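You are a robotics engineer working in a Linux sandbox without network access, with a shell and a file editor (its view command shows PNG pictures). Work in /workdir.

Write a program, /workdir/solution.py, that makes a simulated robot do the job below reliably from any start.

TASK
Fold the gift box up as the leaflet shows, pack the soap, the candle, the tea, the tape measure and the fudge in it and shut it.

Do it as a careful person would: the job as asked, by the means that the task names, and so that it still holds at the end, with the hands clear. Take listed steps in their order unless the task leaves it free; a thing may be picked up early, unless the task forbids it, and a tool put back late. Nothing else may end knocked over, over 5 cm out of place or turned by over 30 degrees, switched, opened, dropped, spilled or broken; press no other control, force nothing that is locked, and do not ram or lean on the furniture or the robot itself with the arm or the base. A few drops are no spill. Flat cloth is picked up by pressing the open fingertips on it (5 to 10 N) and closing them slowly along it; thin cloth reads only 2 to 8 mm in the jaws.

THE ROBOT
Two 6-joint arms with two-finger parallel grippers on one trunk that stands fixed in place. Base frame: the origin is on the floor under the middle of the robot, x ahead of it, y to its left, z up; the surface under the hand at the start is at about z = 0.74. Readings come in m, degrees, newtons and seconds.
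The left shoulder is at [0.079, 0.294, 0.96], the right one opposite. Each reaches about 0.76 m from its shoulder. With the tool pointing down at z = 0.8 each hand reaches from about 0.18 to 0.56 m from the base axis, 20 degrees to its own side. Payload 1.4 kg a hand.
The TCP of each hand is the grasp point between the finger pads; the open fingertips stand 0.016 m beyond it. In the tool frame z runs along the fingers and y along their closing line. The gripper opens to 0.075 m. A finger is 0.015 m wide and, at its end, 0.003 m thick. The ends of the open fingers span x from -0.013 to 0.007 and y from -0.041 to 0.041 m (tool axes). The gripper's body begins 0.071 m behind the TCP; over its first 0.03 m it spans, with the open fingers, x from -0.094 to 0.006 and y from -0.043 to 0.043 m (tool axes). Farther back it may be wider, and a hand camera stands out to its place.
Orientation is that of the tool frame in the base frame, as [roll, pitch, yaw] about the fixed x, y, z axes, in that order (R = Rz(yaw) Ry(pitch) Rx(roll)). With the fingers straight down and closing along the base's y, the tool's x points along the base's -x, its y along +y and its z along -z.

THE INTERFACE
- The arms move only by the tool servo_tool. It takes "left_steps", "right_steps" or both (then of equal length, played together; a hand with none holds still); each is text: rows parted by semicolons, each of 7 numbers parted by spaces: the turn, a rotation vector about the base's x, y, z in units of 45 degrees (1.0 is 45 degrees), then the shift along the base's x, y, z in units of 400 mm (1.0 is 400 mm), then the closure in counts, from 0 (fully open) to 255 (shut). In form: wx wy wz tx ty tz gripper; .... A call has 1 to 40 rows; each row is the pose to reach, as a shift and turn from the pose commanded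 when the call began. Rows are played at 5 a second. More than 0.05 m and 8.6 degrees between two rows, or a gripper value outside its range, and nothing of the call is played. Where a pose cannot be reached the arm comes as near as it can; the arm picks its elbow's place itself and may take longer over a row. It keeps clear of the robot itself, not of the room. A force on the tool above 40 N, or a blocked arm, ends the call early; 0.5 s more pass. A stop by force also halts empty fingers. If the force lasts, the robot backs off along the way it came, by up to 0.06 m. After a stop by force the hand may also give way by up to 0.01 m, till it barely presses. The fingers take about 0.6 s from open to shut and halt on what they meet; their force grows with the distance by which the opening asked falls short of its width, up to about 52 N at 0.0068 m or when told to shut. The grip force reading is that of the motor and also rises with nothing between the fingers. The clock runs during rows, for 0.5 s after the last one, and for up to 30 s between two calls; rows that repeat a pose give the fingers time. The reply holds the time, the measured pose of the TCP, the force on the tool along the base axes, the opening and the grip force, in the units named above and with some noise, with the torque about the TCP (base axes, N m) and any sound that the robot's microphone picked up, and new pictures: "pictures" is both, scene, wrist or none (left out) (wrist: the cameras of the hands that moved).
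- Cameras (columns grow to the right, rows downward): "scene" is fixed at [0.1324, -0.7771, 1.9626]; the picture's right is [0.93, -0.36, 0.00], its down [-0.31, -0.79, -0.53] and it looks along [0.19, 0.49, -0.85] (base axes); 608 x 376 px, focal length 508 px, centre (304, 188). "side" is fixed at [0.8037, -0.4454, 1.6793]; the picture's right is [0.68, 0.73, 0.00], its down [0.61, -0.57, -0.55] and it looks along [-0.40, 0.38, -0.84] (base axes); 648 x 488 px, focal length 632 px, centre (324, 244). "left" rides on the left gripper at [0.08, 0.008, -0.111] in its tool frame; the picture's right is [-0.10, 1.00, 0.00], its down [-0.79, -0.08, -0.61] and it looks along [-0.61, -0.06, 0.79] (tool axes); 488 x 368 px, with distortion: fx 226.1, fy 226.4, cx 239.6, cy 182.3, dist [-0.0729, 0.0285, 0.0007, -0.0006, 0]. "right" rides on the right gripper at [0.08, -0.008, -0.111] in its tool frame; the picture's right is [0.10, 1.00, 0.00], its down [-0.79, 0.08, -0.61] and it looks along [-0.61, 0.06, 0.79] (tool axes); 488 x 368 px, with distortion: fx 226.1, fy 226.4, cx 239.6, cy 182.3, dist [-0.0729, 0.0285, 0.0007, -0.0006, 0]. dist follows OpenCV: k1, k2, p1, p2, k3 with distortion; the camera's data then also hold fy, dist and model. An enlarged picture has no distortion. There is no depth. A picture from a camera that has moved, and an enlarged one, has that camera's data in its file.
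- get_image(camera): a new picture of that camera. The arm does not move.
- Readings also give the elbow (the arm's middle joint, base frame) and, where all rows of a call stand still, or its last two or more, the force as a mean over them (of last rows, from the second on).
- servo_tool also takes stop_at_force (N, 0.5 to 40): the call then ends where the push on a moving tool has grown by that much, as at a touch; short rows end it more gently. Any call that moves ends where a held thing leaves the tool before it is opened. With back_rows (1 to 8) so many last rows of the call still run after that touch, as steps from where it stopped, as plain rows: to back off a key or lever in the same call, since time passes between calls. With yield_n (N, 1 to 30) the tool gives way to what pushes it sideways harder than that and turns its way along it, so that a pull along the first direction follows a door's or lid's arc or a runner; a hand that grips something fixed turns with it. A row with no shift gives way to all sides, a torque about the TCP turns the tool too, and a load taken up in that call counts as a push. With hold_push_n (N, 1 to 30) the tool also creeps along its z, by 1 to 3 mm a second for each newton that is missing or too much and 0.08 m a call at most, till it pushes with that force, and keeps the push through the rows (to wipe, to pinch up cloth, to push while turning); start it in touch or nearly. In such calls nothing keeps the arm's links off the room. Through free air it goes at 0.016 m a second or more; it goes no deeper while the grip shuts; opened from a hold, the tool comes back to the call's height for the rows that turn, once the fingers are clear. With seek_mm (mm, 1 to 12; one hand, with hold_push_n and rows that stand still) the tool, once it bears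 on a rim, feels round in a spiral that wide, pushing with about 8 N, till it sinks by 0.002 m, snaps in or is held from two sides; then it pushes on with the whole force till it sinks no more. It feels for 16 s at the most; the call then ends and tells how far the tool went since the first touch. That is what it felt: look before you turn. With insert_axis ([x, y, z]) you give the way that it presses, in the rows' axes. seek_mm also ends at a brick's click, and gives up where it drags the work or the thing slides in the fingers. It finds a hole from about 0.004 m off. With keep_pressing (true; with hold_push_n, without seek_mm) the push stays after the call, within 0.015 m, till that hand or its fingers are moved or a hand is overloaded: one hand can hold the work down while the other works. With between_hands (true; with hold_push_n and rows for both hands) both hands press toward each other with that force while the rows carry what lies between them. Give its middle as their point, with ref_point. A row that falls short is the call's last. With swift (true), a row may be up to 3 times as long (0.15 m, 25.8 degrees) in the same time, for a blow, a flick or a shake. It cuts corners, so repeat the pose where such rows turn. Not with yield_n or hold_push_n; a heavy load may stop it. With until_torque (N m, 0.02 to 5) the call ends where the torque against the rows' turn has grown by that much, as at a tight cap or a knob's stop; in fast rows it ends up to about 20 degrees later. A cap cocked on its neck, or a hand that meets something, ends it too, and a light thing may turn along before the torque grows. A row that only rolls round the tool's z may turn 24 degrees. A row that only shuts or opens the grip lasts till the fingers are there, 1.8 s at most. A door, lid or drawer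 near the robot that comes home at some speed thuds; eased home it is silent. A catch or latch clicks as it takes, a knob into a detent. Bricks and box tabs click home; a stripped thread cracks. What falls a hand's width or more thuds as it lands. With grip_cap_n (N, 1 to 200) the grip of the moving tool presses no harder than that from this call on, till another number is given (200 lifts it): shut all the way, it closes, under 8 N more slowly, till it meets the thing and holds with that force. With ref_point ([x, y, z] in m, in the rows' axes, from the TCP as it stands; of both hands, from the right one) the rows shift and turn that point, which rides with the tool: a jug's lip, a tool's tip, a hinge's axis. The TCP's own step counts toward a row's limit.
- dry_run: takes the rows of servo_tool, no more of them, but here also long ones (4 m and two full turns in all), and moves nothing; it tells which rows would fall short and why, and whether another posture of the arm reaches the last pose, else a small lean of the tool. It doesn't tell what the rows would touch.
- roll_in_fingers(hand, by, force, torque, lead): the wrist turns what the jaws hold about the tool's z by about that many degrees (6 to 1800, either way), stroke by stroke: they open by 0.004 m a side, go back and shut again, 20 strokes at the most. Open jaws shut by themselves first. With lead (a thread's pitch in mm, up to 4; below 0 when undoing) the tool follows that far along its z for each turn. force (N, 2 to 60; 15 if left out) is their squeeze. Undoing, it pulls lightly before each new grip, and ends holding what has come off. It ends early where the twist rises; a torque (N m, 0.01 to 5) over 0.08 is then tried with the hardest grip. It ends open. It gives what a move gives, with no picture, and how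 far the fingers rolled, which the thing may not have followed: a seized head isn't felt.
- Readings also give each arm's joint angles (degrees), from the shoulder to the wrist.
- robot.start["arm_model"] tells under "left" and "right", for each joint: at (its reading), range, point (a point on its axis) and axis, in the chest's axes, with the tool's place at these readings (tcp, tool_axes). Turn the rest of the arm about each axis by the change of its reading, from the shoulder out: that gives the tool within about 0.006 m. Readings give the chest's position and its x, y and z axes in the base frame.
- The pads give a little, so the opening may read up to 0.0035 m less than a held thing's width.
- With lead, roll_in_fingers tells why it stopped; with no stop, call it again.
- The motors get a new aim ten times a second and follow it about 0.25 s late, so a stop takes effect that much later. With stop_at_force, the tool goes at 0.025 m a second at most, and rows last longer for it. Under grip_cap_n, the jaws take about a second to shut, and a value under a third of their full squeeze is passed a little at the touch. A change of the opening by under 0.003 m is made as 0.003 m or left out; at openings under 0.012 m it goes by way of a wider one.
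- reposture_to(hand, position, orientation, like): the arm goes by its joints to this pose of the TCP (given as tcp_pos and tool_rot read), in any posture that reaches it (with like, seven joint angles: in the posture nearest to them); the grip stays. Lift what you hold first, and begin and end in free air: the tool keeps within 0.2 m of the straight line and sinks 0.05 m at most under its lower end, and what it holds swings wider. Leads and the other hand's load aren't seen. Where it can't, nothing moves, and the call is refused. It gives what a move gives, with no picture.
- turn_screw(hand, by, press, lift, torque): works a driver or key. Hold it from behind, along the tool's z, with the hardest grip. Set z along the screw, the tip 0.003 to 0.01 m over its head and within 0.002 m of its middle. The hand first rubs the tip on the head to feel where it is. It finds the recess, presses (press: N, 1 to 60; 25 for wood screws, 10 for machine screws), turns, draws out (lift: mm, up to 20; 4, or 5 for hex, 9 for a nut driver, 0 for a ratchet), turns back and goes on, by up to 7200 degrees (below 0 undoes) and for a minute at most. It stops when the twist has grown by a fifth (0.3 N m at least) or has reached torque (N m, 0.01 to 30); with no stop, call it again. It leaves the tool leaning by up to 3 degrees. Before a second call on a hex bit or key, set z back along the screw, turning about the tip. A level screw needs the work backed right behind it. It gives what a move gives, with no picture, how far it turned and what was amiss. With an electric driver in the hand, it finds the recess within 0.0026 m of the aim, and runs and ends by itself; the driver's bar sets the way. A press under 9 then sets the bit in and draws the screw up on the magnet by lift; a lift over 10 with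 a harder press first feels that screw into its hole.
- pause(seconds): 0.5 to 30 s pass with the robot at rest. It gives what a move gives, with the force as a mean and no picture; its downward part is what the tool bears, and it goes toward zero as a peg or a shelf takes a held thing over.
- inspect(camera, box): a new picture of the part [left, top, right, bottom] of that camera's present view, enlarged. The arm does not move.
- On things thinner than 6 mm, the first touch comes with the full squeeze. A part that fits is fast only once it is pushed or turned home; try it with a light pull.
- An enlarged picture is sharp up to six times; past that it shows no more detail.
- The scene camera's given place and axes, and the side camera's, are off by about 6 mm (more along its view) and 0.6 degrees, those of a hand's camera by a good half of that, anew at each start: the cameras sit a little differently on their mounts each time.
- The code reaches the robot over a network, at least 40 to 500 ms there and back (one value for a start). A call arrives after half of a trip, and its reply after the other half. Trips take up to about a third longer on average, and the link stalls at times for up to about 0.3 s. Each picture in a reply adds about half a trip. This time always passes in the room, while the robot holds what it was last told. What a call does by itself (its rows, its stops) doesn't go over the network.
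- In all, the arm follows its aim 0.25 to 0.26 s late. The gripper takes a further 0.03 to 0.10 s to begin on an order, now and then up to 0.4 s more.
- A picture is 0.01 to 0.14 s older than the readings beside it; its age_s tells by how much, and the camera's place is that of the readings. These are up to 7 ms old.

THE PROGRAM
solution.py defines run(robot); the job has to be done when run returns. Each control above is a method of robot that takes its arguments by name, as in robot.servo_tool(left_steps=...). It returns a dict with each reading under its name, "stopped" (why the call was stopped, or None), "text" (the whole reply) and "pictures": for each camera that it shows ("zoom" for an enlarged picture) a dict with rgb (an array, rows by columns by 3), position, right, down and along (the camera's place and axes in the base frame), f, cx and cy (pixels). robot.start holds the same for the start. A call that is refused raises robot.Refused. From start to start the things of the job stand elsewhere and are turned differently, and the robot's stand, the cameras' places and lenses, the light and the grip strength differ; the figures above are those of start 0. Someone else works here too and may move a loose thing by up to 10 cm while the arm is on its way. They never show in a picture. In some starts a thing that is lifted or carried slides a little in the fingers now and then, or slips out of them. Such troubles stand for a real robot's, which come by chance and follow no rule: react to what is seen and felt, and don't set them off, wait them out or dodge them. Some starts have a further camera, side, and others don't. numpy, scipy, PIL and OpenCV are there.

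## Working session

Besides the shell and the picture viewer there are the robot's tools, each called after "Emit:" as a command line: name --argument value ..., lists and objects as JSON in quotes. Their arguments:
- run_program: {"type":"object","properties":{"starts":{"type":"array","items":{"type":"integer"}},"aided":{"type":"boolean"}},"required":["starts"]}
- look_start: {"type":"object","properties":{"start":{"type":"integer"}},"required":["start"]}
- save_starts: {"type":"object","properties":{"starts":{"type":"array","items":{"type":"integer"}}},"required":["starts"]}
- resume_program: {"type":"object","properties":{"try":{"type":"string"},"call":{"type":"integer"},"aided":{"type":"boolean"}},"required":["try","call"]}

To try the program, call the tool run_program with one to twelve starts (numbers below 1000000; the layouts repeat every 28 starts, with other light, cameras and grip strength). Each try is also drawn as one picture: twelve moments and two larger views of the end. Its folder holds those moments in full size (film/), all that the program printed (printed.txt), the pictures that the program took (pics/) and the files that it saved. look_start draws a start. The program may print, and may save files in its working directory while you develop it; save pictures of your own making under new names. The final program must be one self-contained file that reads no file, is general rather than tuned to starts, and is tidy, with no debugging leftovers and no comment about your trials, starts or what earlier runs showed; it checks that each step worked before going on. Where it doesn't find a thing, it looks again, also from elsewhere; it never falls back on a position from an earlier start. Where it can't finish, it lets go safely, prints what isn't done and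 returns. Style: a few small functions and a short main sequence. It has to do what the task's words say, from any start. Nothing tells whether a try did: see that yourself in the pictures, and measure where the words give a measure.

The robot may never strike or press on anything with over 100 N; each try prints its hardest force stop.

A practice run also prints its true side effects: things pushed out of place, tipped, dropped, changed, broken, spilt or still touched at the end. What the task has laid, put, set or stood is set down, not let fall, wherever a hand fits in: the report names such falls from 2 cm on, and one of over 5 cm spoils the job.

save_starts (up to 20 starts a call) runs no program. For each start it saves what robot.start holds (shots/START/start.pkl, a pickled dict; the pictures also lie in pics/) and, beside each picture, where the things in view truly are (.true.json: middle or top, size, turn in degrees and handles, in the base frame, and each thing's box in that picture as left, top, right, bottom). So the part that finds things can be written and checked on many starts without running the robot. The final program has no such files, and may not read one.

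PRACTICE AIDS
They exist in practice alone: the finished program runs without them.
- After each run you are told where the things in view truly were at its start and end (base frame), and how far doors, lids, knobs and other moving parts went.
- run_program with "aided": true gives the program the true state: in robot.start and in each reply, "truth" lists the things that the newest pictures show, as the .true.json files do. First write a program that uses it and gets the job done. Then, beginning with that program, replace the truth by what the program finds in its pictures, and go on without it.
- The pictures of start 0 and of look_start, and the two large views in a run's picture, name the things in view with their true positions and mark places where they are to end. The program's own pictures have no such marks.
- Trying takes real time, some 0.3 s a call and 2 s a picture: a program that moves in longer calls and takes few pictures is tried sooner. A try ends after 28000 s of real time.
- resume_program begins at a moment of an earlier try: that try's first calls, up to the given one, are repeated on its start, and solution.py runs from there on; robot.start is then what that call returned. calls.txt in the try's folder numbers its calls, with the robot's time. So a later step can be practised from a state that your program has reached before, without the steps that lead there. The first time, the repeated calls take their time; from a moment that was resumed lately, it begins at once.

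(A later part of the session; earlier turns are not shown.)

```bash
cd /workdir && cat dev/slide.py dev/fold.py dev/tray.py
```

```text
# ---------------------------------------------------------------- sliding the box about

SLACK = .012
PRESS_POINTS = ([('base', x, y) for x in (-.04, 0, .04) for y in (-.045, 0, .045)]
                + [('LID', x, y) for x in (-.04, 0, .04) for y in (.03, .085, .13)]
                + [(name, x, .025) for name in ('FW', 'IW', 'LF') for x in (-.045, .045)])


def press_points(job):
    """Points of the box that lie flat on the table, in its frame."""
    frames = folded(job.angles)
    P = np.array([apply(frames[name], (x, y, CARD / 2)) for name, x, y in PRESS_POINTS if frames[name][2, 2] > .998])
    return P[off_things(job, apply(job.box, P)) > .01]


def plan_drag(job, path):
    """A point for each hand to press on, and how many poses of the path they can lead the box through."""
    points = press_points(job)
    P = apply(path, points)
    raised = rim(job.angles)
    raised = raised[raised[:, 2] > .012]
    able, q = {}, {}
    for hand, arm in job.arms.items():
        T = upright(hand, P, most=40, steady=True)
        q[hand] = arm.solve(T)
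        able[hand] = np.minimum(ease(job, hand, T, 0, 15), ease(job, hand, shift(z=.06) @ T, 0)) - 99 * (P[..., 0] < job.edge + .02)
        if len(raised):
            able[hand] -= 99 * np.array([[clear_of_box(tip, 0, apply(B, raised)) < .008 for tip in tips] for B, tips in zip(path, T)])
    gap = between_arms(job, {'left': q['left'][:, :, None], 'right': q['right'][:, None]})
    score = np.minimum(np.minimum(able['left'][:, :, None], able['right'][:, None]), (gap - .03) / .003)
    span = norm(points[:, None] - points)
    score = np.minimum.accumulate(score - 99 * (span < .15))
    n = (score > 1).sum(0)
    i, j = np.unravel_index(np.argmax(10 * n + .5 * np.where(score > 1, score, 10).min(0).clip(0, 10) + 12 * span.clip(0, .3)), n.shape)
    return {'left': points[i], 'right': points[j]}, n[i, j]


def drag(job, tracks, force=16):
    """Press shut fingertips on something flat and lead them along their tracks: they grip it better than the table does."""
    poses = {hand: upright(hand, P, most=40, steady=True) for hand, P in tracks.items()}
    for hand in sorted(poses, key=lambda hand: apart(job.arms[hand].goal, poses[hand][0])[0]):
        travel(job, hand, shift(z=.07) @ poses[hand][0], 0)
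        job.move(hand, shift(z=.008) @ poses[hand][0], step=.02)
    paths = {}
    for hand, T in poses.items():
        way = np.gradient(tracks[hand], axis=0)
        pulls = np.c_[.47 * force * way / (norm(way)[:, None] + .0005), 0 * way]
        paths[hand] = ([(T[0], 0, push) for push in [FREE] + job.arms[hand].pressing(T[0], down(force))]
                       + [(P, 0, down(force) + pull) for P, pull in zip(T, pulls)] + [(T[-1], 0, down(force) + pulls[-1])] * 2
                       + [(T[-1], 0, down(force) * part) for part in (1, .6, .3, 0)]
                       + [(shift(z=z) @ T[-1], 0, FREE) for z in (.01, .03, .05, .07)])
    job.play_together(paths)


def wall_grips(job):
    """The ways to hold the box by a wall that stands."""
    ways, frames = [], folded(job.angles)
    for name in ('RS', 'LS', 'FW'):
        if job.angles[name] > 70 and (name != 'FW' or tilt(job, 'IW') > 170):
            card = rim(job.angles, .01, without=[name, 'WT', 'IW'])
            for along, yaw, slant in itertools.product((-.05, 0, .05), (0, 180), (-15, 0, 15, 30)):
                T = frames[name] @ shift(along, .029, .0035 * (name == 'FW')) @ spin('x', 90) @ spin('z', yaw) @ spin('y', slant)
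                if clear_of_box(T, .04, card) > .005:
                    ways += [Way(hand, np.array([T, shift(z=.05) @ T]), .04, abs(slant) * .05) for hand in SIDE]
    return ways


def lead_by_wall(job, way, spot):
    hand = way.hand
    T = way.poses(on_the_way(job.box, spot, 3 + int((apart(job.box, spot) / (.015, .05)).max())))
    rest(job, OTHER[hand])
    travel(job, hand, T[0, 1], way.width, height=.075)
    job.move(hand, T[0, 0], step=.015)
    job.play(hand, [(T[0, 0], 0, FREE)] * 5 + [(P, 0, FREE) for P in T[:, 0]] + [(T[-1, 0], 0, FREE)] * 2, grip_cap_n=200); note(job, 'led')
    job.box = spot
    back_off(job, hand, .03)


def slide_box(job, spot):
    """Slide the box toward the spot as far as one hold goes: by a wall if one stands, else pressed down by both hands."""
    path = on_the_way(job.box, spot, 10)
    scores = {way: np.minimum.accumulate(way.score(job, path)) for way in wall_grips(job)}
    way = max(scores, key=lambda way: (scores[way] > 1).sum() + .1 * scores[way].clip(0, 9).mean(), default=None)
    if way and (n := (scores[way] > 1).sum()) > 2:
        log('lead %d/11 by' % n, way.hand, I_(way.poses(np.eye(4))[0, :3, 3] * 1000))
        with attempt(job, way.hand, slid=.012):
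            lead_by_wall(job, way, path[n - 1])
        return
    points, n = plan_drag(job, path)
    log('drag %d/11 by' % n, *[I_(p[:2] * 1000) for p in points.values()])
    if n < 2:
        raise Trouble('no hold to slide the box by')
    for hand in SIDE:
        rest(job, hand)
    far = max(norm(apply(path[n - 1], p) - apply(path[0], p)) for p in points.values())
    path, job.box = on_the_way(job.box, path[n - 1], 3 + int(far / .008), 1 + SLACK / (far + .003)), path[n - 1]
    with attempt(job, 'left', slid=.02):
        drag(job, {hand: apply(path, p) for hand, p in points.items()})


def arrange(job, steps, later=list):
    """Have the box where these steps can be done, if possible the later ones too, and return the way for each."""
    spot = None
    for _ in range(7):
        ways, scores = zip(*(best(job, ways) for ways in steps()))
        if min(scores) > (5 if spot is None else 2):
            return ways
        if spot is None:
            spot, score = find_spot(job, steps() + later())
            if score < 4:
                spot, score = max((spot, score + 3), find_spot(job, steps()), key=lambda found: found[1])
            log('spot %s %.0f score %.1f (here %.1f)' % (spot[:2, 3].round(3), heading(spot), score, min(scores)))
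            if score < min(scores) + 2 and min(scores) > 0:
                return ways
            if score < 0:
                break
        slide_box(job, spot)
    raise Trouble('found no place for the box that suits the next step')


# ---------------------------------------------------------------- folding a panel up between the fingers

BEND = {'RS': 156, 'LS': 156, 'IW': 45, 'RLW': 167, 'LLW': 167, 'LF': 170}
STANDS = {'RS': 79, 'LS': 79, 'IW': 4.5, 'RLW': 87, 'LLW': 87, 'LF': 87}


def unit(degrees):
    return np.array([0, np.cos(np.radians(degrees)), np.sin(np.radians(degrees))])


def tilt(job, name):
    return job.angles[name] + job.angles['WT'] * (name == 'IW')


def tilted(name, angle):
    """The angles of the creases that bend when a panel is tilted so far; the inner wall has two."""
    return {'WT': angle / 2, 'IW': angle / 2} if name == 'IW' else {name: angle}


class Straddle:
    """The hand astride a crease, closing across it. Points are in the crease's frame, with y outward and z up."""

    def __init__(self, job, name, along, flip, slant):
        self.name = name
        self.crease = folded({**job.angles, **tilted(name, 0)})[next(iter(tilted(name, 0)))] @ shift(along)
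        self.turn = spin('z', 90 - 90 * flip) @ spin('y', -slant)

    def edge(self, angle):
        """The lower corner of the panel's free edge."""
        return (self.name == 'IW') * WIDTH['WT'] * unit(angle / 2) + WIDTH[self.name] * unit(angle) + CARD / 2 * unit(angle - 90)

    def jaws(self, B, inner, lean, opening, *forces):
        """Pose, opening and push, given the inner fingertip's place and the lean toward the inside."""
        H = B @ self.crease
        T = H @ pose(inner + opening / 2 * unit(lean) + (0, 0, .003 * max(0, unit(lean)[2]))) @ spin('x', 180 + lean) @ self.turn
        return T, opening, FREE + wrench(T, *((apply(H, p), H[:3, :3] @ f) for p, f in forces))


class Stroke(Straddle):
    """One fingertip holds the card down inside a crease, while the other finger brings the panel up and over.

    The panel's edge cannot slide on the pad until it stands steeply to the closing line, so at first the
    hand rolls with it. A flat panel thus rises only a little; the next stroke gets farther round it."""

    def __init__(self, job, name, along, flip, slant, most):
        super().__init__(job, name, along, flip, slant)
        self.start = tilt(job, name)
        self.flat = self.edge(self.start)[2] < .0045
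        free = WIDE - self.edge(self.start)[1]
        inside = max(.012, free / 2 - .002) if self.flat else np.clip(free - .008, .012, WIDTH[name] + .008)
        self.inner = np.array([0, -inside, CARD / 2])
        self.steps, most = [], min(most, 30 if self.flat else 90)
        grip = 0 if self.flat else (self.edge(self.start) - self.inner)[2]
        for angle in np.arange(self.start, BEND[name] + 1.75, 3.5):
            span, over = self.edge(angle) - self.inner, .8 * WIDTH[name] * unit(angle) + CARD / 2 * unit(angle - 90) - self.inner
            rolling = np.degrees(np.arctan2(span[2], span[1]) - np.arcsin(min(1, grip / norm(span))))
            if (rolling > most + 1 and angle - most < 58) or (angle - 90 > most and (inside * unit(most)[2] < .019 or inside < WIDTH[name] * unit(180 - angle)[1] + .005)):
                break
            lean = min(most, max(rolling, angle - 85))
            self.steps.append((angle, lean if angle < 130 else min(lean, np.degrees(np.arctan2(over[2], over[1])))))

    def touch(self, angle, lean):
        """Where the outer finger meets the panel."""
        beyond = (self.edge(angle) - self.inner) @ unit(lean + 90) / (unit(angle) @ unit(lean + 90))
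        return self.edge(angle) - unit(angle) * (beyond if angle - 90 > lean else 0)

    def row(self, B, angle, lean, opening=None, force=23):
        outer, bend = self.touch(angle, lean), min(1, (angle - self.start) / 12)
        lift = CREASE / norm(outer) * bend * unit(angle + 90)
        return self.jaws(B, self.inner, lean, opening or (outer - self.inner) @ unit(lean), (outer, lift), (self.inner, (0, -4 * bend, -force) - lift))


def strokes(job, name):
    ways, card = [], rim(job.angles, .01, without=[name, 'IW', 'WT'])
    span = {'RS': .045, 'LS': .045, 'IW': 0}.get(name, .03)
    for along, flip, slant, most in itertools.product({-span, 0, span}, (1, -1), (-24, -12, 0, 12, 24), (38, 30)):
        stroke = Stroke(job, name, along, flip, slant, most)
        steepest = max(stroke.steps, key=lambda step: step[::-1])
        first, last = (stroke.row(np.eye(4), *step, WIDE)[0] for step in (stroke.steps[0], steepest))
        keys = np.array([first, stroke.row(np.eye(4), *steepest)[0], shift(z=.06) @ first, last @ shift(z=-.04)])
        gap = min(clear_of_box(T, width, card) for T, width in zip(keys, (WIDE, .03, WIDE, WIDE)))
        if gap > 0:
            cost = abs(along) * 30 + (slant / 12) ** 2 + (38 - most) * .5 + 500 * max(0, .006 - gap)
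            rests = apply(stroke.crease, [stroke.inner, stroke.edge(0) * stroke.flat])
            ways += [Way(hand, keys, .07, cost, rests, [21, 15], stroke=stroke) for hand in SIDE]
    return ways


def make_stroke(job, name, way):
    hand, stroke, B = way.hand, way.stroke, job.box
    first, last = stroke.steps[0], stroke.steps[-1]
    rows = [stroke.row(B, *step) for step in stroke.steps]
    T, _, push = stroke.row(B, first[0], -1 * stroke.flat, WIDE)
    rest(job, OTHER[hand])
    travel(job, hand, shift(z=.07) @ T, WIDE, height=.06)
    job.move(hand, shift(z=.009) @ T, step=.012)
    job.settle(hand)
    job.press(hand, T, push)
    note(job, 'pressed %s inside %.0f to %.0f lean %.0f' % (name, -1000 * stroke.inner[1], *last))
    if stroke.flat:
        tight, cap = .014, 18
        closing = [(T, width, push) for width in np.r_[np.linspace(WIDE, rows[0][1], 5), [rows[0][1] - tight] * 5]]
    else:
        tight, cap = .003, 14 if last[0] < 135 else 20
        closing = [stroke.row(B, *first, width) for width in np.linspace(WIDE, rows[0][1], 4)]
        closing += [(rows[0][0], rows[0][1] - .006, rows[0][2])] * 2
    job.play(hand, closing, grip_cap_n=cap)
    note(job, 'closed')
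    if job.opening(hand) < rows[0][1] - .01:
        raise Trouble('the finger missed the edge')
    job.play(hand, [(T, width - tight, push) for T, width, push in rows[1:] + rows[-1:] * 4])
    note(job, 'top')
    job.angles.update(tilted(name, .6 * (last[0] - 12 * len(tilted(name, 0)))))
    steepest = max(stroke.steps, key=lambda step: step[::-1])
    undo = rows[:stroke.steps.index(steepest):-2]
    job.play(hand, undo + [stroke.row(B, *steepest, width, 20) for width in np.r_[np.arange(stroke.row(B, *steepest)[1], WIDE, .004), WIDE]])
    back_off(job, hand, WIDE, .04)


def fold_panel(job, name):
    for _ in range(14):
        if tilt(job, name) > STANDS[name]:
            return
        way, = arrange(job, lambda: [strokes(job, name)], lambda: [strokes(imagined(job, **{name: 45}), name)] * (name != 'IW'))
        with attempt(job, way.hand, [name]):
            make_stroke(job, name, way)
    raise Trouble('the %s does not stay up' % name)


def fold_up(job, *names):
    """Fold these panels up, the handiest first."""
    names = list(names)
    while names:
        names.sort(key=lambda name: best(job, strokes(job, name))[1])
        fold_panel(job, names.pop())


# ---------------------------------------------------------------- ears and front wall: one hand works, one holds the box down


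WALL = -.088
BEND.update(RFE=161, LFE=161, RBE=164, LBE=164)
STANDS.update(RFE=84, LFE=84, RBE=86, LBE=86)


def pins(hand, places):
    def way(x, y):
        poses = lambda B: upright(hand, apply(B, [(x, y, CARD), (x, y, .07)]), None, 4, 14)
        return Way(hand, poses, .06, abs(x) * 40, [(x, y, 0)], [14])
    return [way(x, y) for x, y in places]


def pin(job, ways, work, poses, force):
    """Hold the box down with open fingertips, as far from the working hand as need be."""
    q = job.arms[work].solve(poses)

    def worth(way):
        T = way.poses(job.box)[0]
        gap = min(between_arms(job, {work: q, way.hand: job.arms[way.hand].solve(T)}).min(),
                  clear_of_box(T, way.width, apply(poses, hand_points(.05)).reshape(-1, 3)), clear_of_box(poses, .05, apply(T, hand_points(way.width))))
        return min(way.score(job, job.box[None])[0], 12) - 400 * max(0, .05 - gap) - 30 * norm(T[:2, 3] - poses[0, :2, 3]), gap
    way = max(ways, key=worth)
    T, above = way.poses(job.box)
    note(job, 'pin at %s: %s' % (way.rests, np.round(worth(way), 3)))
    travel(job, way.hand, above, way.width)
    job.move(way.hand, shift(z=.01) @ T, step=.02)
    job.press(way.hand, T, down(force))


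def ear_hold(job, name, flip, angles):
    """Poses that hold an ear by its faces from above, its side wall upright."""
    side = PANELS[name][0]
    E = np.array([folded({**job.angles, side: 90, name: angle})[name] for angle in angles])
    return planar(*apply(E, (0, .044, 0))[:, :2].T, np.degrees(np.arctan2(flip * E[:, 1, 1], flip * E[:, 0, 1]))) @ shift(z=.025) @ DOWN


def ear_steps(job, name):
    hand = job.front if name[1] == 'F' else OTHER[job.front]
    ways = []
    for flip in (1, -1):
        T = ear_hold(job, name, flip, (job.angles[name], 50, 100, BEND[name], 90))
        ways.append(Way(hand, np.r_[T, shift(z=.045) @ T[[0, -1]]], .03, flip=flip))
    places = itertools.product((-.03, 0, .03), (.06, .116, .17, .21) if name[1] == 'F' else (-.045,) if job.angles['FW'] > 10 else (-.06, -.116, -.17))
    return [ways, pins(OTHER[hand], places)]


def turn_ear(job, name, way):
    hand = way.hand
    T = ear_hold(job, name, way.flip, np.r_[np.arange(job.angles[name], BEND[name], 6), [BEND[name]] * 10, np.linspace(BEND[name], 96, 10)])
    T = job.box @ T
    if not job.arms[OTHER[hand]].push.any():
        rest(job, hand)
        pin(job, ear_steps(job, name)[1], hand, T, 14)
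    top = apply(job.box @ folded(job.angles)[name], (0, .044, 0))
    top = 2 * top - apply(job.box @ folded({**job.angles, PANELS[name][0]: 90})[name], (0, .044, 0))
    over = pose((*top[:2], .025), T[0, :3, :3])
    travel(job, hand, shift(z=.05) @ over, .065)
    job.move(hand, over, step=.015)
    job.play(hand, [(between(over, T[0], t), .065 * (1 - t), FREE) for t in (.2, .4, .6, .8, 1, 1, 1, 1, 1, 1)], grip_cap_n=20)
    note(job, 'holds ' + name)
    job.play(hand, [(P, 0, FREE) for P in T[:-10]]); note(job, 'top')
    job.play(hand, [(P, 0, FREE) for P in T[-10:]])
    job.angles[name] = 88
    back_off(job, hand, .035)


def fold_ear(job, name, then=None):
    for _ in range(4):
        if job.angles[name] > STANDS[name]:
            return
        way = arrange(job, lambda: ear_steps(job, name), lambda: ear_steps(job, then) if then else [])[0]
        with attempt(job, way.hand, [name]):
            turn_ear(job, name, way)
    raise Trouble('the ear %s does not stay in' % name)


def fold_ears(job):
    for first, second in (('RFE', 'LFE'), ('RBE', 'LBE')):
        fold_ear(job, first, second)
        fold_ear(job, second)
        for hand in SIDE:
            rest(job, hand)


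class Front(Straddle):
    """The hand across the front wall, which rises together with the inner wall as one long flap."""

    REACH = WIDTH['FW'] + WIDTH['WT'] + WIDTH['IW']

    def __init__(self, job, flip, slant):
        super().__init__(job, 'FW', 0, flip, slant)
        self.wall, self.fold = (job.angles['FW'], min(tilt(job, 'IW'), 130)) if job.angles['FW'] > 30 else (48, 10)

    def by_outer(self, B, outer, lean, opening, force=(0, 0, 0)):
        return self.jaws(B, outer - opening * unit(lean), lean, opening, (outer, force))

    def lifting(self, B):
        """The outer finger slips under the flap's edge and carries it up."""
        rows = [self.by_outer(B, vec(0, self.REACH + .014, z), -35, .05) for z in (.06, .04, .025, .012, .006, .002)]
        rows += [self.by_outer(B, vec(0, self.REACH + y, 0), -35, .05, (0, -2, -3)) for y in np.arange(.014, -.009, -.0025)]
        for angle in np.arange(2, 89, 3.5):
            radius, lean, opening, thrust = (np.interp(angle, (0, 40, 88), v) for v in ((.096, .086, .084), (-35, -30, -15), (.05, .04, .03), (4, 2, 0)))
            rows.append(self.by_outer(B, radius * unit(angle), lean, opening, 3 * min(1, angle / 12) * unit(angle + 90) - thrust * unit(angle)))
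        return rows + rows[-1:] * 2 + [self.by_outer(B, radius * unit(angle), -15, .03) for radius, angle in ((.09, 70), (.1, 55), (.12, 50), (.14, 50))]

    def wiping(self, B, wall, fold, press, inward):
        """The inner finger wipes the inner wall down, while the outer one backs the front wall."""
        out, along = unit(wall - 90), np.interp(fold, (110, 150), (.037, .043))
        inner = WIDTH['FW'] * unit(wall) + WIDTH['WT'] * unit(wall + fold / 2) + along * unit(wall + fold) + CARD / 2 * unit(wall + fold - 90)
        inner = inner + vec(0, np.interp(fold, (70, 110), (.003, 0)), 0)
        lean = np.interp(fold, (90, 150), (-20, -5))
        opening = .055 if fold < 75 or wall < 78 else (np.interp(fold, (75, 105), (.012, CARD / 2)) - inner @ out) / (unit(lean) @ out)
        wipe = press * (unit(wall + 90 + fold) + np.interp(fold, (110, 125), (0, .6)) * unit(wall + fold))
        return self.jaws(B, inner, lean, opening, (inner, wipe), (inner + opening * unit(lean), -inward * out))

    def rolling(self, B):
        """Midway the front wall has to lean out, or it stands between the sides and these keep the ears too high."""
        keys = [(90, 22, 8, 0), (90, 44, 8, 0), (90, 65, 8, 0), (84, 80, 8, -2), (80, 95, 8, -2), (80, 110, 8, 0),
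                (80, 125, 8, 3), (82, 140, 8, 6), (85, 150, 8, 9), (87, 160, 7, 10)]
        keys = [key for key in keys if key[1] > self.fold]
        if self.fold < 85:
            keys = [(wall, self.fold, press, 0) for wall, press in zip(np.linspace(self.wall - 18, 90, 4), (0, 0, 2, 3))] + keys
            rows = [self.wiping(B, *keys[0])]
        else:
            rows = [self.by_outer(B, .032 * unit(wall) + CARD / 2 * unit(wall - 90), -30, WIDE, force * unit(wall + 90))
                    for wall, force in np.linspace((self.wall - 15, 0), (80, 7), 10)]
            keys = keys[:1] + keys
        rows = [(shift(z=z) @ rows[0][0], *rows[0][1:]) for z in (.06, .04, .02)] + rows
        return rows + [self.wiping(B, *key) for a, b in zip(keys, keys[1:]) for key in np.linspace(a, b, 5)[1:]]

    def seating(self, B, downward):
        T, _, push = self.by_outer(B, vec(0, CARD / 2, .009), 0, .011, (0, -4, -downward))
        return [(T, 0, push)] * 6


def front_steps(job):
    ways = []
    for flip, slant in itertools.product((1, -1), (-15, 0, 15)):
        front = Front(job, flip, slant)
        rows = front.rolling(np.eye(4))[::-1] + front.lifting(np.eye(4)) * (job.angles['FW'] <= 30)
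        keys = [row[0] for row in rows[::6]]
        ways.append(Way(job.front, np.array(keys), .05, abs(slant) * .2, [(0, -.085, 0), (0, -.21, 0)], [8], front=front))
    holds = []
    for yaw, slant in itertools.product((0, 90, 180, 270), (-15, 0, 15)):
        T = shift(0, .035, CARD) @ spin('y', slant) @ spin('x', -26) @ spin('z', yaw) @ DOWN
        holds.append(Way(OTHER[job.front], np.array([T, shift(z=.07) @ T]), 0, abs(slant) * .1, [(0, .035, 0)], [18]))
    return [ways, holds]


def roll_front(job, way):
    hand, other = way.hand, job.arms[OTHER[way.hand]]
    lifting, rolling = way.front.lifting(job.box), way.front.rolling(job.box)
    rest(job, hand)
    pin(job, front_steps(job)[1], hand, np.array([row[0] for row in lifting + rolling]), 18)
    pinned = (other.goal, other.width, other.push)
    if job.angles['FW'] <= 30:
        travel(job, hand, lifting[0][0], lifting[0][1], height=.06)
        job.play(hand, lifting)
    travel(job, hand, rolling[0][0], rolling[0][1], height=.08)
    job.play(hand, rolling[:-24], grip_cap_n=14)
    parts = [(rolling[k:][:4] + [rolling[k + 3]], 14) for k in range(-24, 0, 4)]
    for rows, cap in parts + [(way.front.seating(job.box, downward), cap) for downward, cap in ((0, 30), (0, 200), (10, 200), (10, 20))]:
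        with contextlib.suppress(Slipped):
            job.play_together({hand: rows, other.hand: [pinned] * len(rows)}, grip_cap_n=cap)
        note(job, 'rolling')
    job.angles.update(tilted('IW', 170), FW=88, RS=88, LS=88, RFE=90, LFE=90)
    back_off(job, hand, .03)
    back_off(job, other.hand)


def wall_presses(job):
    ways = []
    for hand, yaw, slant in itertools.product(SIDE, (90, 270), (-10, 0, 10)):
        T = shift(0, WALL + .001, .052) @ spin('y', slant) @ spin('z', yaw) @ DOWN
        ways.append(Way(hand, np.array([T, shift(z=.03) @ T]), 0, abs(slant) * .2, [(0, WALL, 0)], [22]))
    return ways


def seat_front(job, way):
    T, above = way.poses(job.box)
    rest(job, OTHER[way.hand])
    travel(job, way.hand, above, 0, height=.08)
    job.move(way.hand, shift(z=.012) @ T, step=.01)
    job.settle(way.hand)
    job.press(way.hand, T, down(26)); note(job, 'seated')
    back_off(job, way.hand)


def lock_front(job):
    for _ in range(2):
        if job.angles['FW'] <= 30:
            fold_panel(job, 'IW')
        way = arrange(job, lambda: front_steps(job))[0]
        with attempt(job, way.hand, ['FW', 'IW']):
            roll_front(job, way)
        if tilt(job, 'IW') > 155:
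            way, = arrange(job, lambda: [wall_presses(job)])
            with attempt(job, way.hand, ['IW']):
                seat_front(job, way)
        if tilt(job, 'IW') > 172:
            return
    raise Trouble('the inner wall does not click in')
```

```bash
cd /workdir && cat dev/pack.py dev/lid.py dev/job.py dev/dbg.py
```

```text
# ---------------------------------------------------------------- moving the things

LOW_HOLD = .008


def grips(name, slants, skews=(0,), shifts=(0,)):
    """Fingertip poses in a thing's frame, across its narrow side, and how much each is worth less."""
    turn, slant, skew, back = (a.ravel() for a in np.meshgrid(np.arange(0, 360, THINGS[name].alike), slants, skews, shifts))
    G = spin('z', turn) @ shift(-back, 0, LOW_HOLD + abs(slant) * 1e-4) @ spin('z', skew) @ spin('y', -slant) @ DOWN
    return G, abs(slant) * .1 + abs(skew) * .2 + back * 200


def free_of_others(job, name, T, width):
    """Whether the fingers, open so wide, miss the other things."""
    P = apply(T, [(x, y * (width / 2 + .004), 0) for x in (-.015, .006) for y in (1, -1)])
    free = np.ones(T.shape[:-2], bool)
    for other, place in job.things.items():
        if other != name:
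            free &= (abs(apply(inv(place), P)[..., :2]) > np.array([THINGS[other].length, THINGS[other].width]) / 2 + .002).any(-1).all(-1)
    return free


def picking(job, name, hand, G):
    T = job.things[name] @ G
    return np.min([ease(job, hand, P, WIDE) for P in (T, T @ shift(z=-.08), shift(z=.06) @ T)], 0) - 10 * ~free_of_others(job, name, T, .07)


def plan_carry(job, name, places, worth, G, cost):
    """The best score, hand, grip and place to take a thing to."""
    found = []
    for hand in SIDE:
        pick = picking(job, name, hand, G)
        for k in np.flatnonzero(pick > 1):
            put = np.minimum(ease(job, hand, places @ G[k], .06), ease(job, hand, shift(z=.06) @ places @ G[k], .06))
            score = np.where(put > 3, np.minimum(np.minimum(put, pick[k]), 12) - cost[k] + worth, -99)
            found.append((score.max(), hand, G[k], places[score.argmax()]))
    return max(found, key=lambda f: f[0], default=(-99, None, None, None))


def reach_for(job, name, hand, G):
    """Bring the open hand over a thing and look. True if it lies about where the grip was planned for."""
    before = job.things[name]
    rest(job, OTHER[hand])
    travel(job, hand, before @ G @ shift(z=-.08), WIDE)
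    return look_for(job, name, hand) and (apart(before, job.things[name]) < (.012, .17)).all()


def carry(job, name, hand, G, place, height):
    """Take a thing to a place, with the fingertips so high on the way. True if it was set down there."""
    thing, arm, done = THINGS[name], job.arms[hand], False
    if not reach_for(job, name, hand, G):
        return False
    T = shift(z=floor_under(job, job.things[name])) @ job.things[name] @ G
    with contextlib.suppress(Slipped):
        job.move(hand, T @ shift(z=-.045), T, step=.012, hold=1)
        job.grip(hand, 0, 7, grip_cap_n=thing.squeeze)
        note(job, 'picked ' + name)
        if abs(job.opening(hand) - thing.width) < .01:
            x, _, z = (inv(T) @ arm.tip())[:3, 3]
            job.move(hand, shift(z=height) @ T, step=.015)
            T = place @ G @ shift(x, 0, z)
            travel(job, hand, shift(z=height) @ T, height=height)
            job.move(hand, shift(z=.026) @ T, step=.012)
            job.settle(hand); note(job, 'above')
            job.move(hand, T, step=.006, hold=1); note(job, 'down')
            job.things[name], done = planar(*place[:2, 3], heading(place)), True
    job.grip(hand, max(job.opening(hand), thing.width - .002) + .008, 4, grip_cap_n=200)
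    out = arm.goal @ shift(z=-.025)
    job.move(hand, out, shift(z=max(0, .09 - out[2, 3])) @ out, step=.012)
    look_for(job, name, hand)
    return done


def draw_nearer(job, name):
    """Pull a thing that no grip reaches toward the robot, with the shut fingertips on the far part of its top, lest it tip."""
    thing, centre = THINGS[name], job.things[name][:3, 3]
    hand = min(SIDE, key=lambda hand: norm(SHOULDER[hand] - centre))
    way = np.degrees(np.arctan2(*(centre - SHOULDER[hand])[1::-1]))
    pulls = apply(spin('z', way + np.arange(-45, 46, 15)), (-.08, 0, 0))
    others = np.vstack([apply(job.box, rim(job.angles))] + [apply(T, THINGS[other].outline()) for other, T in job.things.items() if other != name])
    gaps = norm((centre + pulls)[:, None] - others).min(-1) - thing.radius
    pull = pulls[np.argmax(gaps.clip(max=.01) - .5 * norm(centre + pulls - SHOULDER[hand]))]
    beyond, lean, roll = (a.ravel() for a in np.meshgrid(np.linspace(-.004, thing.width / 2 - .008, 4), np.arange(30, 71, 4), np.arange(-100, 101, 20)))
    T = pose(centre + (0, 0, HEIGHT) - np.outer(beyond, pull / norm(pull))) @ spin('z', way) @ spin('y', -lean) @ spin('z', roll) @ DOWN
    score = np.min([ease(job, hand, pose(d) @ T, 0) for d in (np.zeros(3), pull, (0, 0, .04))], 0)
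    k = np.argmax(score.clip(max=5) - .05 * lean + 100 * beyond); T = T[k]
    log('draw', name, 'score %.1f' % score[k], I_(pull * 1000), beyond[k], lean[k], roll[k])
    if score.max() < 0:
        raise Trouble('the %s is out of reach' % name)
    if reach_for(job, name, hand, inv(job.things[name]) @ shift(z=.02) @ T):
        T = pose(job.things[name][:3, 3] - centre) @ T
        job.move(hand, shift(z=.03) @ T, shift(z=.01) @ T, step=.012, width=0, hold=1)
        job.settle(hand)
        job.press(hand, T, down(4)); note(job, 'on top')
        job.move(hand, pose(pull) @ T, step=.006, push=down(4) + np.r_[25 * pull, 0, 0, 0]); note(job, 'drawn')
        job.things[name] = pose(pull) @ job.things[name]
        job.move(hand, shift(z=.04) @ job.arms[hand].goal, shift(z=.04) @ job.arms[hand].goal @ shift(z=-.04), step=.012)
        job.grip(hand, WIDE, 1)
        look_for(job, name, hand)


def parking(job, name):
    """Places at the table's ends, and what each is worth."""
    x, y, turn = (a.ravel() for a in np.meshgrid(job.edge + np.arange(.06, .34, .015), [.44, .47, .5, .53, .56], np.arange(-60, 300, 30)))
    y = y * np.sign(job.things[name][1, 3])
    P = planar(x, y, turn)
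    free = (off_leaflet(job, P[:, :3, 3]) > .1) & (y > job.ends[0] + .06) & (y < job.ends[1] - .06) & (np.hypot(x - .06, abs(y) - .3) < .53)
    free &= norm(P[:, None, :3, 3] - apply(job.box, rim(job.angles))).min(-1) > .06
    for other, place in job.things.items():
        if other != name:
            free &= norm(P[:, :2, 3] - place[:2, 3]) > .092
    way = np.degrees(np.arctan2(abs(y) - .3, x - .06)) * np.sign(y)
    return P[free], (60 * (abs(y) - .53) - 30 * (x - job.edge) - .05 * abs(wrap(turn - way, 180)))[free]


def clear_table(job):
    """Put the things at the table's ends, where they are in easy reach and out of the blank's way."""
    left = [name for name in THINGS if abs(job.things[name][1, 3]) < .485
            or max(picking(job, name, hand, grips(name, (0, 8, 16))[0]).max() for hand in SIDE) < 8]
    for _ in range(16):
        if not left:
            return look_at_box(job, job.front)
        left.sort(key=lambda name: -abs(job.things[name][1, 3]))
        for name in left:
            score, hand, G, place = plan_carry(job, name, *parking(job, name), *grips(name, (-10, 0, 10, 20, 30, 40, 48), (-25, 0, 25), (0, .012)))
            if score > -50:
                log('park', name, hand, '%.1f' % score, I_(place[:2, 3] * 1000))
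                if carry(job, name, hand, G, place, .045):
                    left.remove(name)
                break
        else:
            draw_nearer(job, left[0])
    raise Trouble('the things cannot be cleared away')


def packed(job, name):
    """Whether a thing lies in the box, clear of where the lid's wings and flap go."""
    P = apply(inv(job.box) @ job.things[name], THINGS[name].outline())
    return (abs(P[:, 0]) < .078).all() and (abs(P[:, 1] - .005) < .084).all()


def placings(job, name):
    """The ways to put a thing in its slot, held so that it can also be picked up."""
    x, y, turn, lean = THINGS[name].slot
    slot = shift(x, y, CARD) @ spin('z', turn) @ shift(z=.001 * (lean != 0) + LOW_HOLD) @ spin('x', lean) @ shift(z=-LOW_HOLD)
    ways = []
    for hand, slant in itertools.product(SIDE, (-8, 0, 8, 16, 24)):
        G, cost = grips(name, [slant])
        pick = picking(job, name, hand, G)
        for flip in (0, 180) * int(pick.max() > 3):
            T = slot @ spin('z', flip) @ G[0]
            ways.append(Way(hand, np.array([T, shift(z=.07) @ T]), .06, cost[0] + max(0, 10 - pick.max()), grip=G[pick.argmax()]))
    return ways


def pack(job, name):
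    for _ in range(5):
        way, = arrange(job, lambda: [placings(job, name)], lambda: [placings(job, other) for other in THINGS if not packed(job, other)])
        carry(job, name, way.hand, way.grip, way.poses(job.box)[0] @ inv(way.grip), .072)
        look_at_box(job, way.hand)
        T = inv(job.box) @ job.things[name]; log('placed', name, I_(T[:2, 3] * 1000), '%.0f' % heading(T), 'slot', THINGS[name].slot, packed(job, name))
        if (abs(T[:2, 3]) < .08).all():
            return
    raise Trouble('the %s is not in the box' % name)


def pack_all(job):
    for name in THINGS:
        pack(job, name)


# ---------------------------------------------------------------- shutting the lid


def swung(job, angle):
    """The panels' frames with the lid swung up so far from the table, 180 being shut."""
    back = np.interp(angle, (0, 40, 95, 130, 180), (0, 27, 62, 84, 90))
    return folded({**job.angles, 'BW': back, 'LID': angle - back})


def wall_holds(job):
    ways = []
    for yaw, slant in itertools.product((0, 180), (-24, -12, 0, 12, 24)):
        T = shift(0, WALL, .027) @ spin('y', slant) @ spin('z', yaw) @ DOWN
        ways.append(Way(job.front, np.array([T, shift(z=.055) @ T]), .04, abs(slant) * .1, [(0, WALL, 0)], [8]))
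    return ways


def flap_hold(job, angle, yaw, slant):
    return swung(job, angle)['LF'] @ shift(y=.017) @ spin('x', 90) @ spin('z', yaw) @ spin('y', slant)


def flap_lifts(job):
    ways = []
    for yaw, slant, top in itertools.product((0, 180), (-30, -15, 0, 15), (63, 54, 45)):
        T = np.array([flap_hold(job, angle, yaw, slant) for angle in (0, top / 2, top)])
        ways.append(Way(OTHER[job.front], np.r_[T, T[:2] @ shift(z=-.05)], .04, abs(slant) * .1 + (63 - top) * .3, grip=(yaw, slant), top=top))
    return ways


def behind_lid(job, B, angle, yaw, slant):
    """The shut fingers on the lid's outside. They slide toward its crease as it comes over, which keeps the box from tipping."""
    L = B @ swung(job, angle)['LID']
    along, lean = np.interp(angle, (0, 115, 165), (.148, .15, .125)), np.interp(angle, (30, 90, 160), (42, 30, 15))
    tip = apply(L, (0, along, -CARD / 2 - .003 * np.cos(np.radians(min(90, angle / 2)))))
    R = (B @ spin('x', -lean) @ spin('y', slant) @ spin('z', yaw) @ DOWN)[:3, :3]
    return pose(tip, R), 0, np.r_[CREASE / along * np.clip(angle / 150, 0, 1) * L[:3, 2], 0, 0, 0]


def lid_sweeps(job):
    ways = []
    for yaw, slant in itertools.product((0, 90, 180, 270), (-30, -15, 0, 15, 30)):
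        T = np.array([behind_lid(job, np.eye(4), angle, yaw, slant)[0] for angle in (180, 6, 45, 90, 135)])
        ways.append(Way(OTHER[job.front], np.r_[T, T[:2] @ shift(z=-.06)], 0, abs(slant) * .05, forces=[12], grip=(yaw, slant)))
    return ways


def hold_wall(job, way):
    T, above = way.poses(job.box)
    travel(job, way.hand, above, way.width)
    job.move(way.hand, T, step=.012)
    job.grip(way.hand, 0, 5, grip_cap_n=40)
    job.play(way.hand, [(T, 0, down(force)) for force in (2, 4, 6, 6)])
    note(job, 'holds wall')


def lift_lid(job, way):
    T = np.array([job.box @ flap_hold(job, angle, *way.grip) for angle in np.arange(0, way.top + 1, 3)])
    travel(job, way.hand, T[0] @ shift(z=-.055), .04)
    job.move(way.hand, T[0], step=.012)
    job.grip(way.hand, 0, 5, grip_cap_n=20)
    job.play(way.hand, [(P, 0, FREE) for P in T] + [(T[-1], 0, FREE)] * 3, pictures='both'); note(job, 'lifted'); fixed_view(job, at=(0, .1, .08), w=130)
    job.play(way.hand, [(P, 0, FREE) for P in T[:int(.35 * len(T)):-2]])
    back_off(job, way.hand, .05, .055)


def sweep_lid(job, way, holder):
    hand = way.hand
    rows = {angle: behind_lid(job, job.box, angle, *way.grip) for angle in range(6, 181, 3)}
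    T = rows[6][0]
    travel(job, hand, job.box @ shift(0, .07, .08) @ inv(job.box) @ T, 0, height=.07)
    job.move(hand, job.box @ shift(0, .06, 0) @ inv(job.box) @ T, T, step=.02)
    for a, b in ((6, 60), (60, 90), (90, 118)):
        job.play(hand, [row for angle, row in rows.items() if a <= angle < b], pictures='both'); note(job, 'swept %d' % b); fixed_view(job, at=(0, .05, .08), w=130)
    arm = job.arms[holder]
    job.play(holder, [(arm.goal, 0, FREE)] * 2 + [(arm.goal, .03, FREE)] * 3, grip_cap_n=200)
    job.move(holder, shift(z=.035) @ arm.goal, job.box @ shift(0, -.08, .05) @ inv(job.box) @ arm.goal, step=.015)
    for a, b in ((118, 140), (140, 160), (160, 170), (170, 181)):
        job.play(hand, [row for angle, row in rows.items() if a <= angle < b], pictures='both'); note(job, 'swept %d' % b); fixed_view(job, at=(0, 0, .06), w=110)
    for f in (6, 12, 20):
        job.play(hand, [(rows[180][0], 0, down(f))] * 4, pictures='both'); note(job, 'pressed %d' % f)
    fixed_view(job, at=(0, 0, .04), w=100)
    job.play(hand, job.line(hand, shift(z=.01) @ rows[180][0], step=.002, hold=2), pictures='both'); note(job, 'eased')
    job.play(hand, job.line(hand, shift(z=.06) @ rows[180][0], step=.01, hold=2), pictures='both'); note(job, 'up')
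    fixed_view(job, at=(0, 0, .04), w=100)


def shut_lid(job):
    hold, lift, sweep = arrange(job, lambda: [wall_holds(job), flap_lifts(job), lid_sweeps(job)])
    log('lift', lift.grip, lift.top, 'sweep', sweep.grip)
    hold_wall(job, hold)
    lift_lid(job, lift)
    look_at_box(job, lift.hand, ['BW', 'LID'])
    sweep_lid(job, sweep, hold.hand)


class Job(Rig):
    """The robot, and what it knows of the table and all that is on it."""

    def __init__(self, robot):
        super().__init__(robot)
        self.sight, self.gains = Sight(robot.start), {}
        self.angles = dict.fromkeys(PANELS, 0.)
        self.things = {}


import pickle, base64, time
np.set_printoptions(precision=4, suppress=True, linewidth=170)
_LOG = open('out.txt', 'w')
_N = [0]
def log(*a):
    print(*a, file=_LOG, flush=True)
def box_pose(truth):
    b = {t['name']: t for t in truth}
    if 'gift box' not in b: return None
    c, yaw = np.array(b['gift box']['centre']), b['gift box']['yaw']
    if 'gift box lid' in b and 'centre' in b['gift box lid']:
        d = np.array(b['gift box lid']['centre']) - c
        y2 = np.degrees(np.arctan2(d[1], d[0])) - 90
        if norm(d[:2]) > .2 and abs(wrap(y2 - yaw)) < .8: yaw = y2
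    return planar(*c[:2], yaw)
def short(n):
    return ''.join(w[0] for w in n.split()).upper() if n not in ('lid',) else 'LID'
def true_angles(r):
    return {short(t['name'][9:]): round(t['now'], 1) for t in r.get('truth', []) if 'now' in t}
def cal8(g):
    x = np.array([0.01322, 0.00102, -0.00486, 0.0014, -0.02191, 0.00088, -0.01167, 0.00363, 0.00643, 0.0281, 0.00969, -0.00982, -0.00143, -0.00138, -0.01006, -0.0001, 0.00406, 0.00419, -0.01617, 0.00846, 0.00167, 0.05641, 0.02362, 0.02681, -0.0016, -0.00121, 0.00245, -0.00284, 0.00526, 0.0042])
    for h, k in (('left', 6), ('right', 18)):
        a = g.arms[h]
        a.stand = pose((0, 0, .22)) @ twist(x[:6]) @ pose((0, 0, -.96)); a.offset = x[k:k + 6]; a.goal = a.tip()
I_ = lambda v: ','.join('%.0f' % x for x in v)
_A = {}
def changed(g):
    new = {k: v for k, v in true_angles(g.now).items() if abs(v - _A.get(k, 0)) > .7}
    _A.update(new)
    return ' '.join('%s=%.1f' % kv for kv in sorted(new.items()))
def note(g, tag=''):
    B = g.box
    log('[%d %.0fs]' % (_N[0], g.now['time_s']), tag, changed(g),
        *['| %s %s d %s F %s w %.1f f %.0f' % (h[0], I_((inv(B) @ a.tip())[:3, 3] * 1000), I_(B[:3, :3].T @ (a.tip() - a.goal)[:3, 3] * 1000), I_(B[:3, :3].T @ g.now[h + '_wrist_force']),
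          g.now[h + '_grip_width'] * 1000, g.now[h + '_grasp_force']) for h, a in g.arms.items() if a.goal[2, 3] < .06])
_SH = []
def closeup(g, h, w=60, c=(240, 160)):
    z = g.robot.inspect(camera=h, box=[c[0] - w, c[1] - w * 3 // 4, c[0] + w, c[1] + w * 3 // 4])
    add_shot(z['pictures']['zoom']['rgb'][::-1, ::-1])
def fixed_view(g, cam='side', at=(0, 0, .02), w=70):
    p = g.robot.start['pictures'].get(cam) or g.robot.get_image(camera=cam)['pictures'][cam]
    X = np.array([p['right'], p['down'], p['along']]) @ (apply(g.box, at) + (0, 0, .74) - p['position'])
    c = (p['cx'] + p['f'] * X[0] / X[2], p['cy'] + p['f'] * X[1] / X[2])
    z = g.robot.inspect(camera=cam, box=[int(v) for v in (c[0] - w, c[1] - w * 3 // 4, c[0] + w, c[1] + w * 3 // 4)])
    add_shot(z['pictures']['zoom']['rgb']); return z
def add_shot(im, n=4):
    im = cv2.resize(np.ascontiguousarray(im), (400, 300), interpolation=cv2.INTER_AREA)
    im = (255 * (im / 255.) ** .7).astype(np.uint8).copy()
    cv2.putText(im, str(len(_SH)), (4, 16), 0, .6, (255, 255, 0), 2)
    _SH.append(im); S = _SH + [0 * im] * (-len(_SH) % n)
    cv2.imwrite('sheet.png', np.vstack([np.hstack(S[i:i + n]) for i in range(0, len(S), n)])[..., ::-1])
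class Counted:
    def __init__(self, robot):
        self.robot, self.start, self.Refused = robot, robot.start, robot.Refused
    def __getattr__(self, name):
        def call(**k):
            _N[0] += 1
            r = self.last = getattr(self.robot, name)(**k)
            for l in r.get('text', '').split('\n'):
                if not l.startswith(('time_s', 'left_', 'right_', 'chest', 'left joints', 'right joints', 'truth', 'stops so far')) and l.strip() and name in ('servo_tool', 'pause'): log('  NOTE', _N[0], l[:200])
            return r
        return call
def checkpoint(g, name, say=1):
    d = {k: v for k, v in g.__dict__.items() if k not in ('robot', 'now', 'arms', 'pics', 'sight', 'scene')}
    d['_sight'] = g.sight.__dict__; d['_scene'] = {k: getattr(g.scene, k) for k in ('camera', 'q', 'given', 'lens', 'dist', 'size')} if hasattr(g, 'scene') else None
    pickle.dump((_N[0], d, {h: a.__dict__ for h, a in g.arms.items()}), open('cp_%s.pkl' % name, 'wb'))
    if say: log('CHECKPOINT', name, _N[0])
def restore(g, blob):
    _N[0], d, arms = pickle.loads(base64.b64decode(blob))
    g.sight.__dict__.update(d.pop('_sight')); g.scene = View.__new__(View); g.scene.__dict__.update(d.pop('_scene')); g.__dict__.update(d)
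    for h, a in arms.items(): g.arms[h].__dict__.update(a if 'way' in a else dict(a, way=np.sign(a['lead']), lead=np.sign(a['lead'])))
def stages(robot, steps):
    r = Counted(robot)
    if RESUME and 'left_joint angles' not in r.start: r.start = r.pause(seconds=.5); extra = 1
    else: extra = 0
    g = Job(r)
    if RESUME:
        restore(g, RESUME[1]); _N[0] += extra; steps = steps[[n for n, _ in steps].index(RESUME[0]) + 1:]
    try:
        for name, step in steps:
            step(g); checkpoint(g, name)
    except Trouble as e:
        log('TROUBLE', e); note(g)
    except Exception:
        import traceback; log(traceback.format_exc())
_V = []
def keep_view(job, view, shot):
    r = job.robot.last; _V.append(r.get('truth', []))
    d = dict(n=_N[0], camera=view.camera, shot={k: v for k, v in shot.items() if k != 'rgb'}, png=cv2.imencode('.png', shot['rgb'])[1], gains=job.gains[view.camera], q=view.q, truth=r.get('truth'),
             x=job.sight.x.copy(), P=job.sight.P.copy(), angles=dict(job.angles), box=getattr(job, 'box', None), mounts=job.sight.mounts,
             read={h: joints(h, job.now) for h in SIDE}, rawq={h: a.q for h, a in job.arms.items()}, way={h: a.way for h, a in job.arms.items()}, time=job.now['time_s'], tag=_TAG[0], things=dict(job.things), D=getattr(job, 'D', None))
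    with open('views.pkl', 'ab') as f: pickle.dump(d, f)
_TAG = [None]
FALLBACK = True
_look_at_box, _look_for, _survey = look_at_box, look_for, survey
def survey(job):
    _survey(job)
    t = box_pose(_V[-1])
    if t is not None: job.D = job.box @ inv(t)
    log('time', job.now['time_s'], 'edge %.3f' % job.edge, I_(np.array(job.ends) * 1000), 'box', I_(job.box[:2, 3] * 1000), '%.0f' % heading(job.box))
def look_at_box(job, hand, turned=(), slid=.008):
    _TAG[0] = (hand, list(turned), slid); before = job.box; t0 = time.process_time()
    _look_at_box(job, hand, turned, slid); _TAG[0] = None
    truth = _V[-2] + _V[-1]; t = box_pose(truth); M = inv(before) @ job.box
    s = '[%d %.0fs %.1f] look moved %s fits %d/%d%s' % (_N[0], job.now['time_s'], time.process_time() - t0, I_(np.r_[M[:2, 3] * 1000, heading(M)]), *job.sight.counts.sum(1), '' if job.seen else ' UNSURE')
    A = true_angles({'truth': truth})
    if t is None or not hasattr(job, 'D'):
        s += ' ' + ' '.join('%s=%.0f' % (n, job.angles[n]) for n in NAMES if n in turned or abs(job.angles[n] - _A.get(n, 0)) > 3); _A.update(job.angles)
    else:
        E = inv(job.D @ t) @ job.box; s += ' err %s,%.1f' % (I_(E[:2, 3] * 1000), heading(E))
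        if norm(E[:2, 3]) > .007 or abs(heading(E)) > 2.5:
            s += ' BOXWRONG'
            if FALLBACK: job.box = job.D @ t
        if 'IW' in A and 'WT' in A: A['IW'] = A['WT'] = (A['IW'] + A['WT']) / 2
        for n, a in A.items():
            e = job.angles[n] - a; bad = abs(e) > (3 if n in ('IW', 'WT') else 6)
            if n != 'WT' and (n in turned or abs(e) > 3 or abs(a - _A.get(n, 0)) > 2): s += ' %s=%.1f(%+.1f)%s' % (n, a, e, '!' * bad); _A[n] = a
            if bad and FALLBACK: job.angles[n] = a
    log(s); checkpoint(job, str(_N[0]), 0)
def look_for(job, name, hand):
    _TAG[0] = name; before = job.things[name]
    seen = _look_for(job, name, hand); _TAG[0] = None
    t = [t for t in _V[-1] if t['name'] == name]; M = inv(before) @ job.things[name]
    s = '[%d %.0fs] %s moved %s' % (_N[0], job.now['time_s'], name, I_(np.r_[M[:2, 3] * 1000, heading(M)]))
    if t and hasattr(job, 'D'):
        E = inv(job.D @ planar(*t[0]['centre'][:2], t[0]['yaw'])) @ job.things[name]; s += ' err %s z %.0f' % (I_(np.r_[E[:2, 3] * 1000, wrap(heading(E), THINGS[name].alike)]), t[0]['centre'][2] * 1000)
    log(s)
    return seen
ALL = [('survey', survey), ('clear', clear_table), ('sides', lambda j: fold_up(j, 'LS', 'RS')), ('ears', fold_ears), ('front', lock_front), ('wings', lambda j: fold_up(j, 'LF', 'LLW', 'RLW')), ('pack', pack_all), ('shut', shut_lid)]
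```

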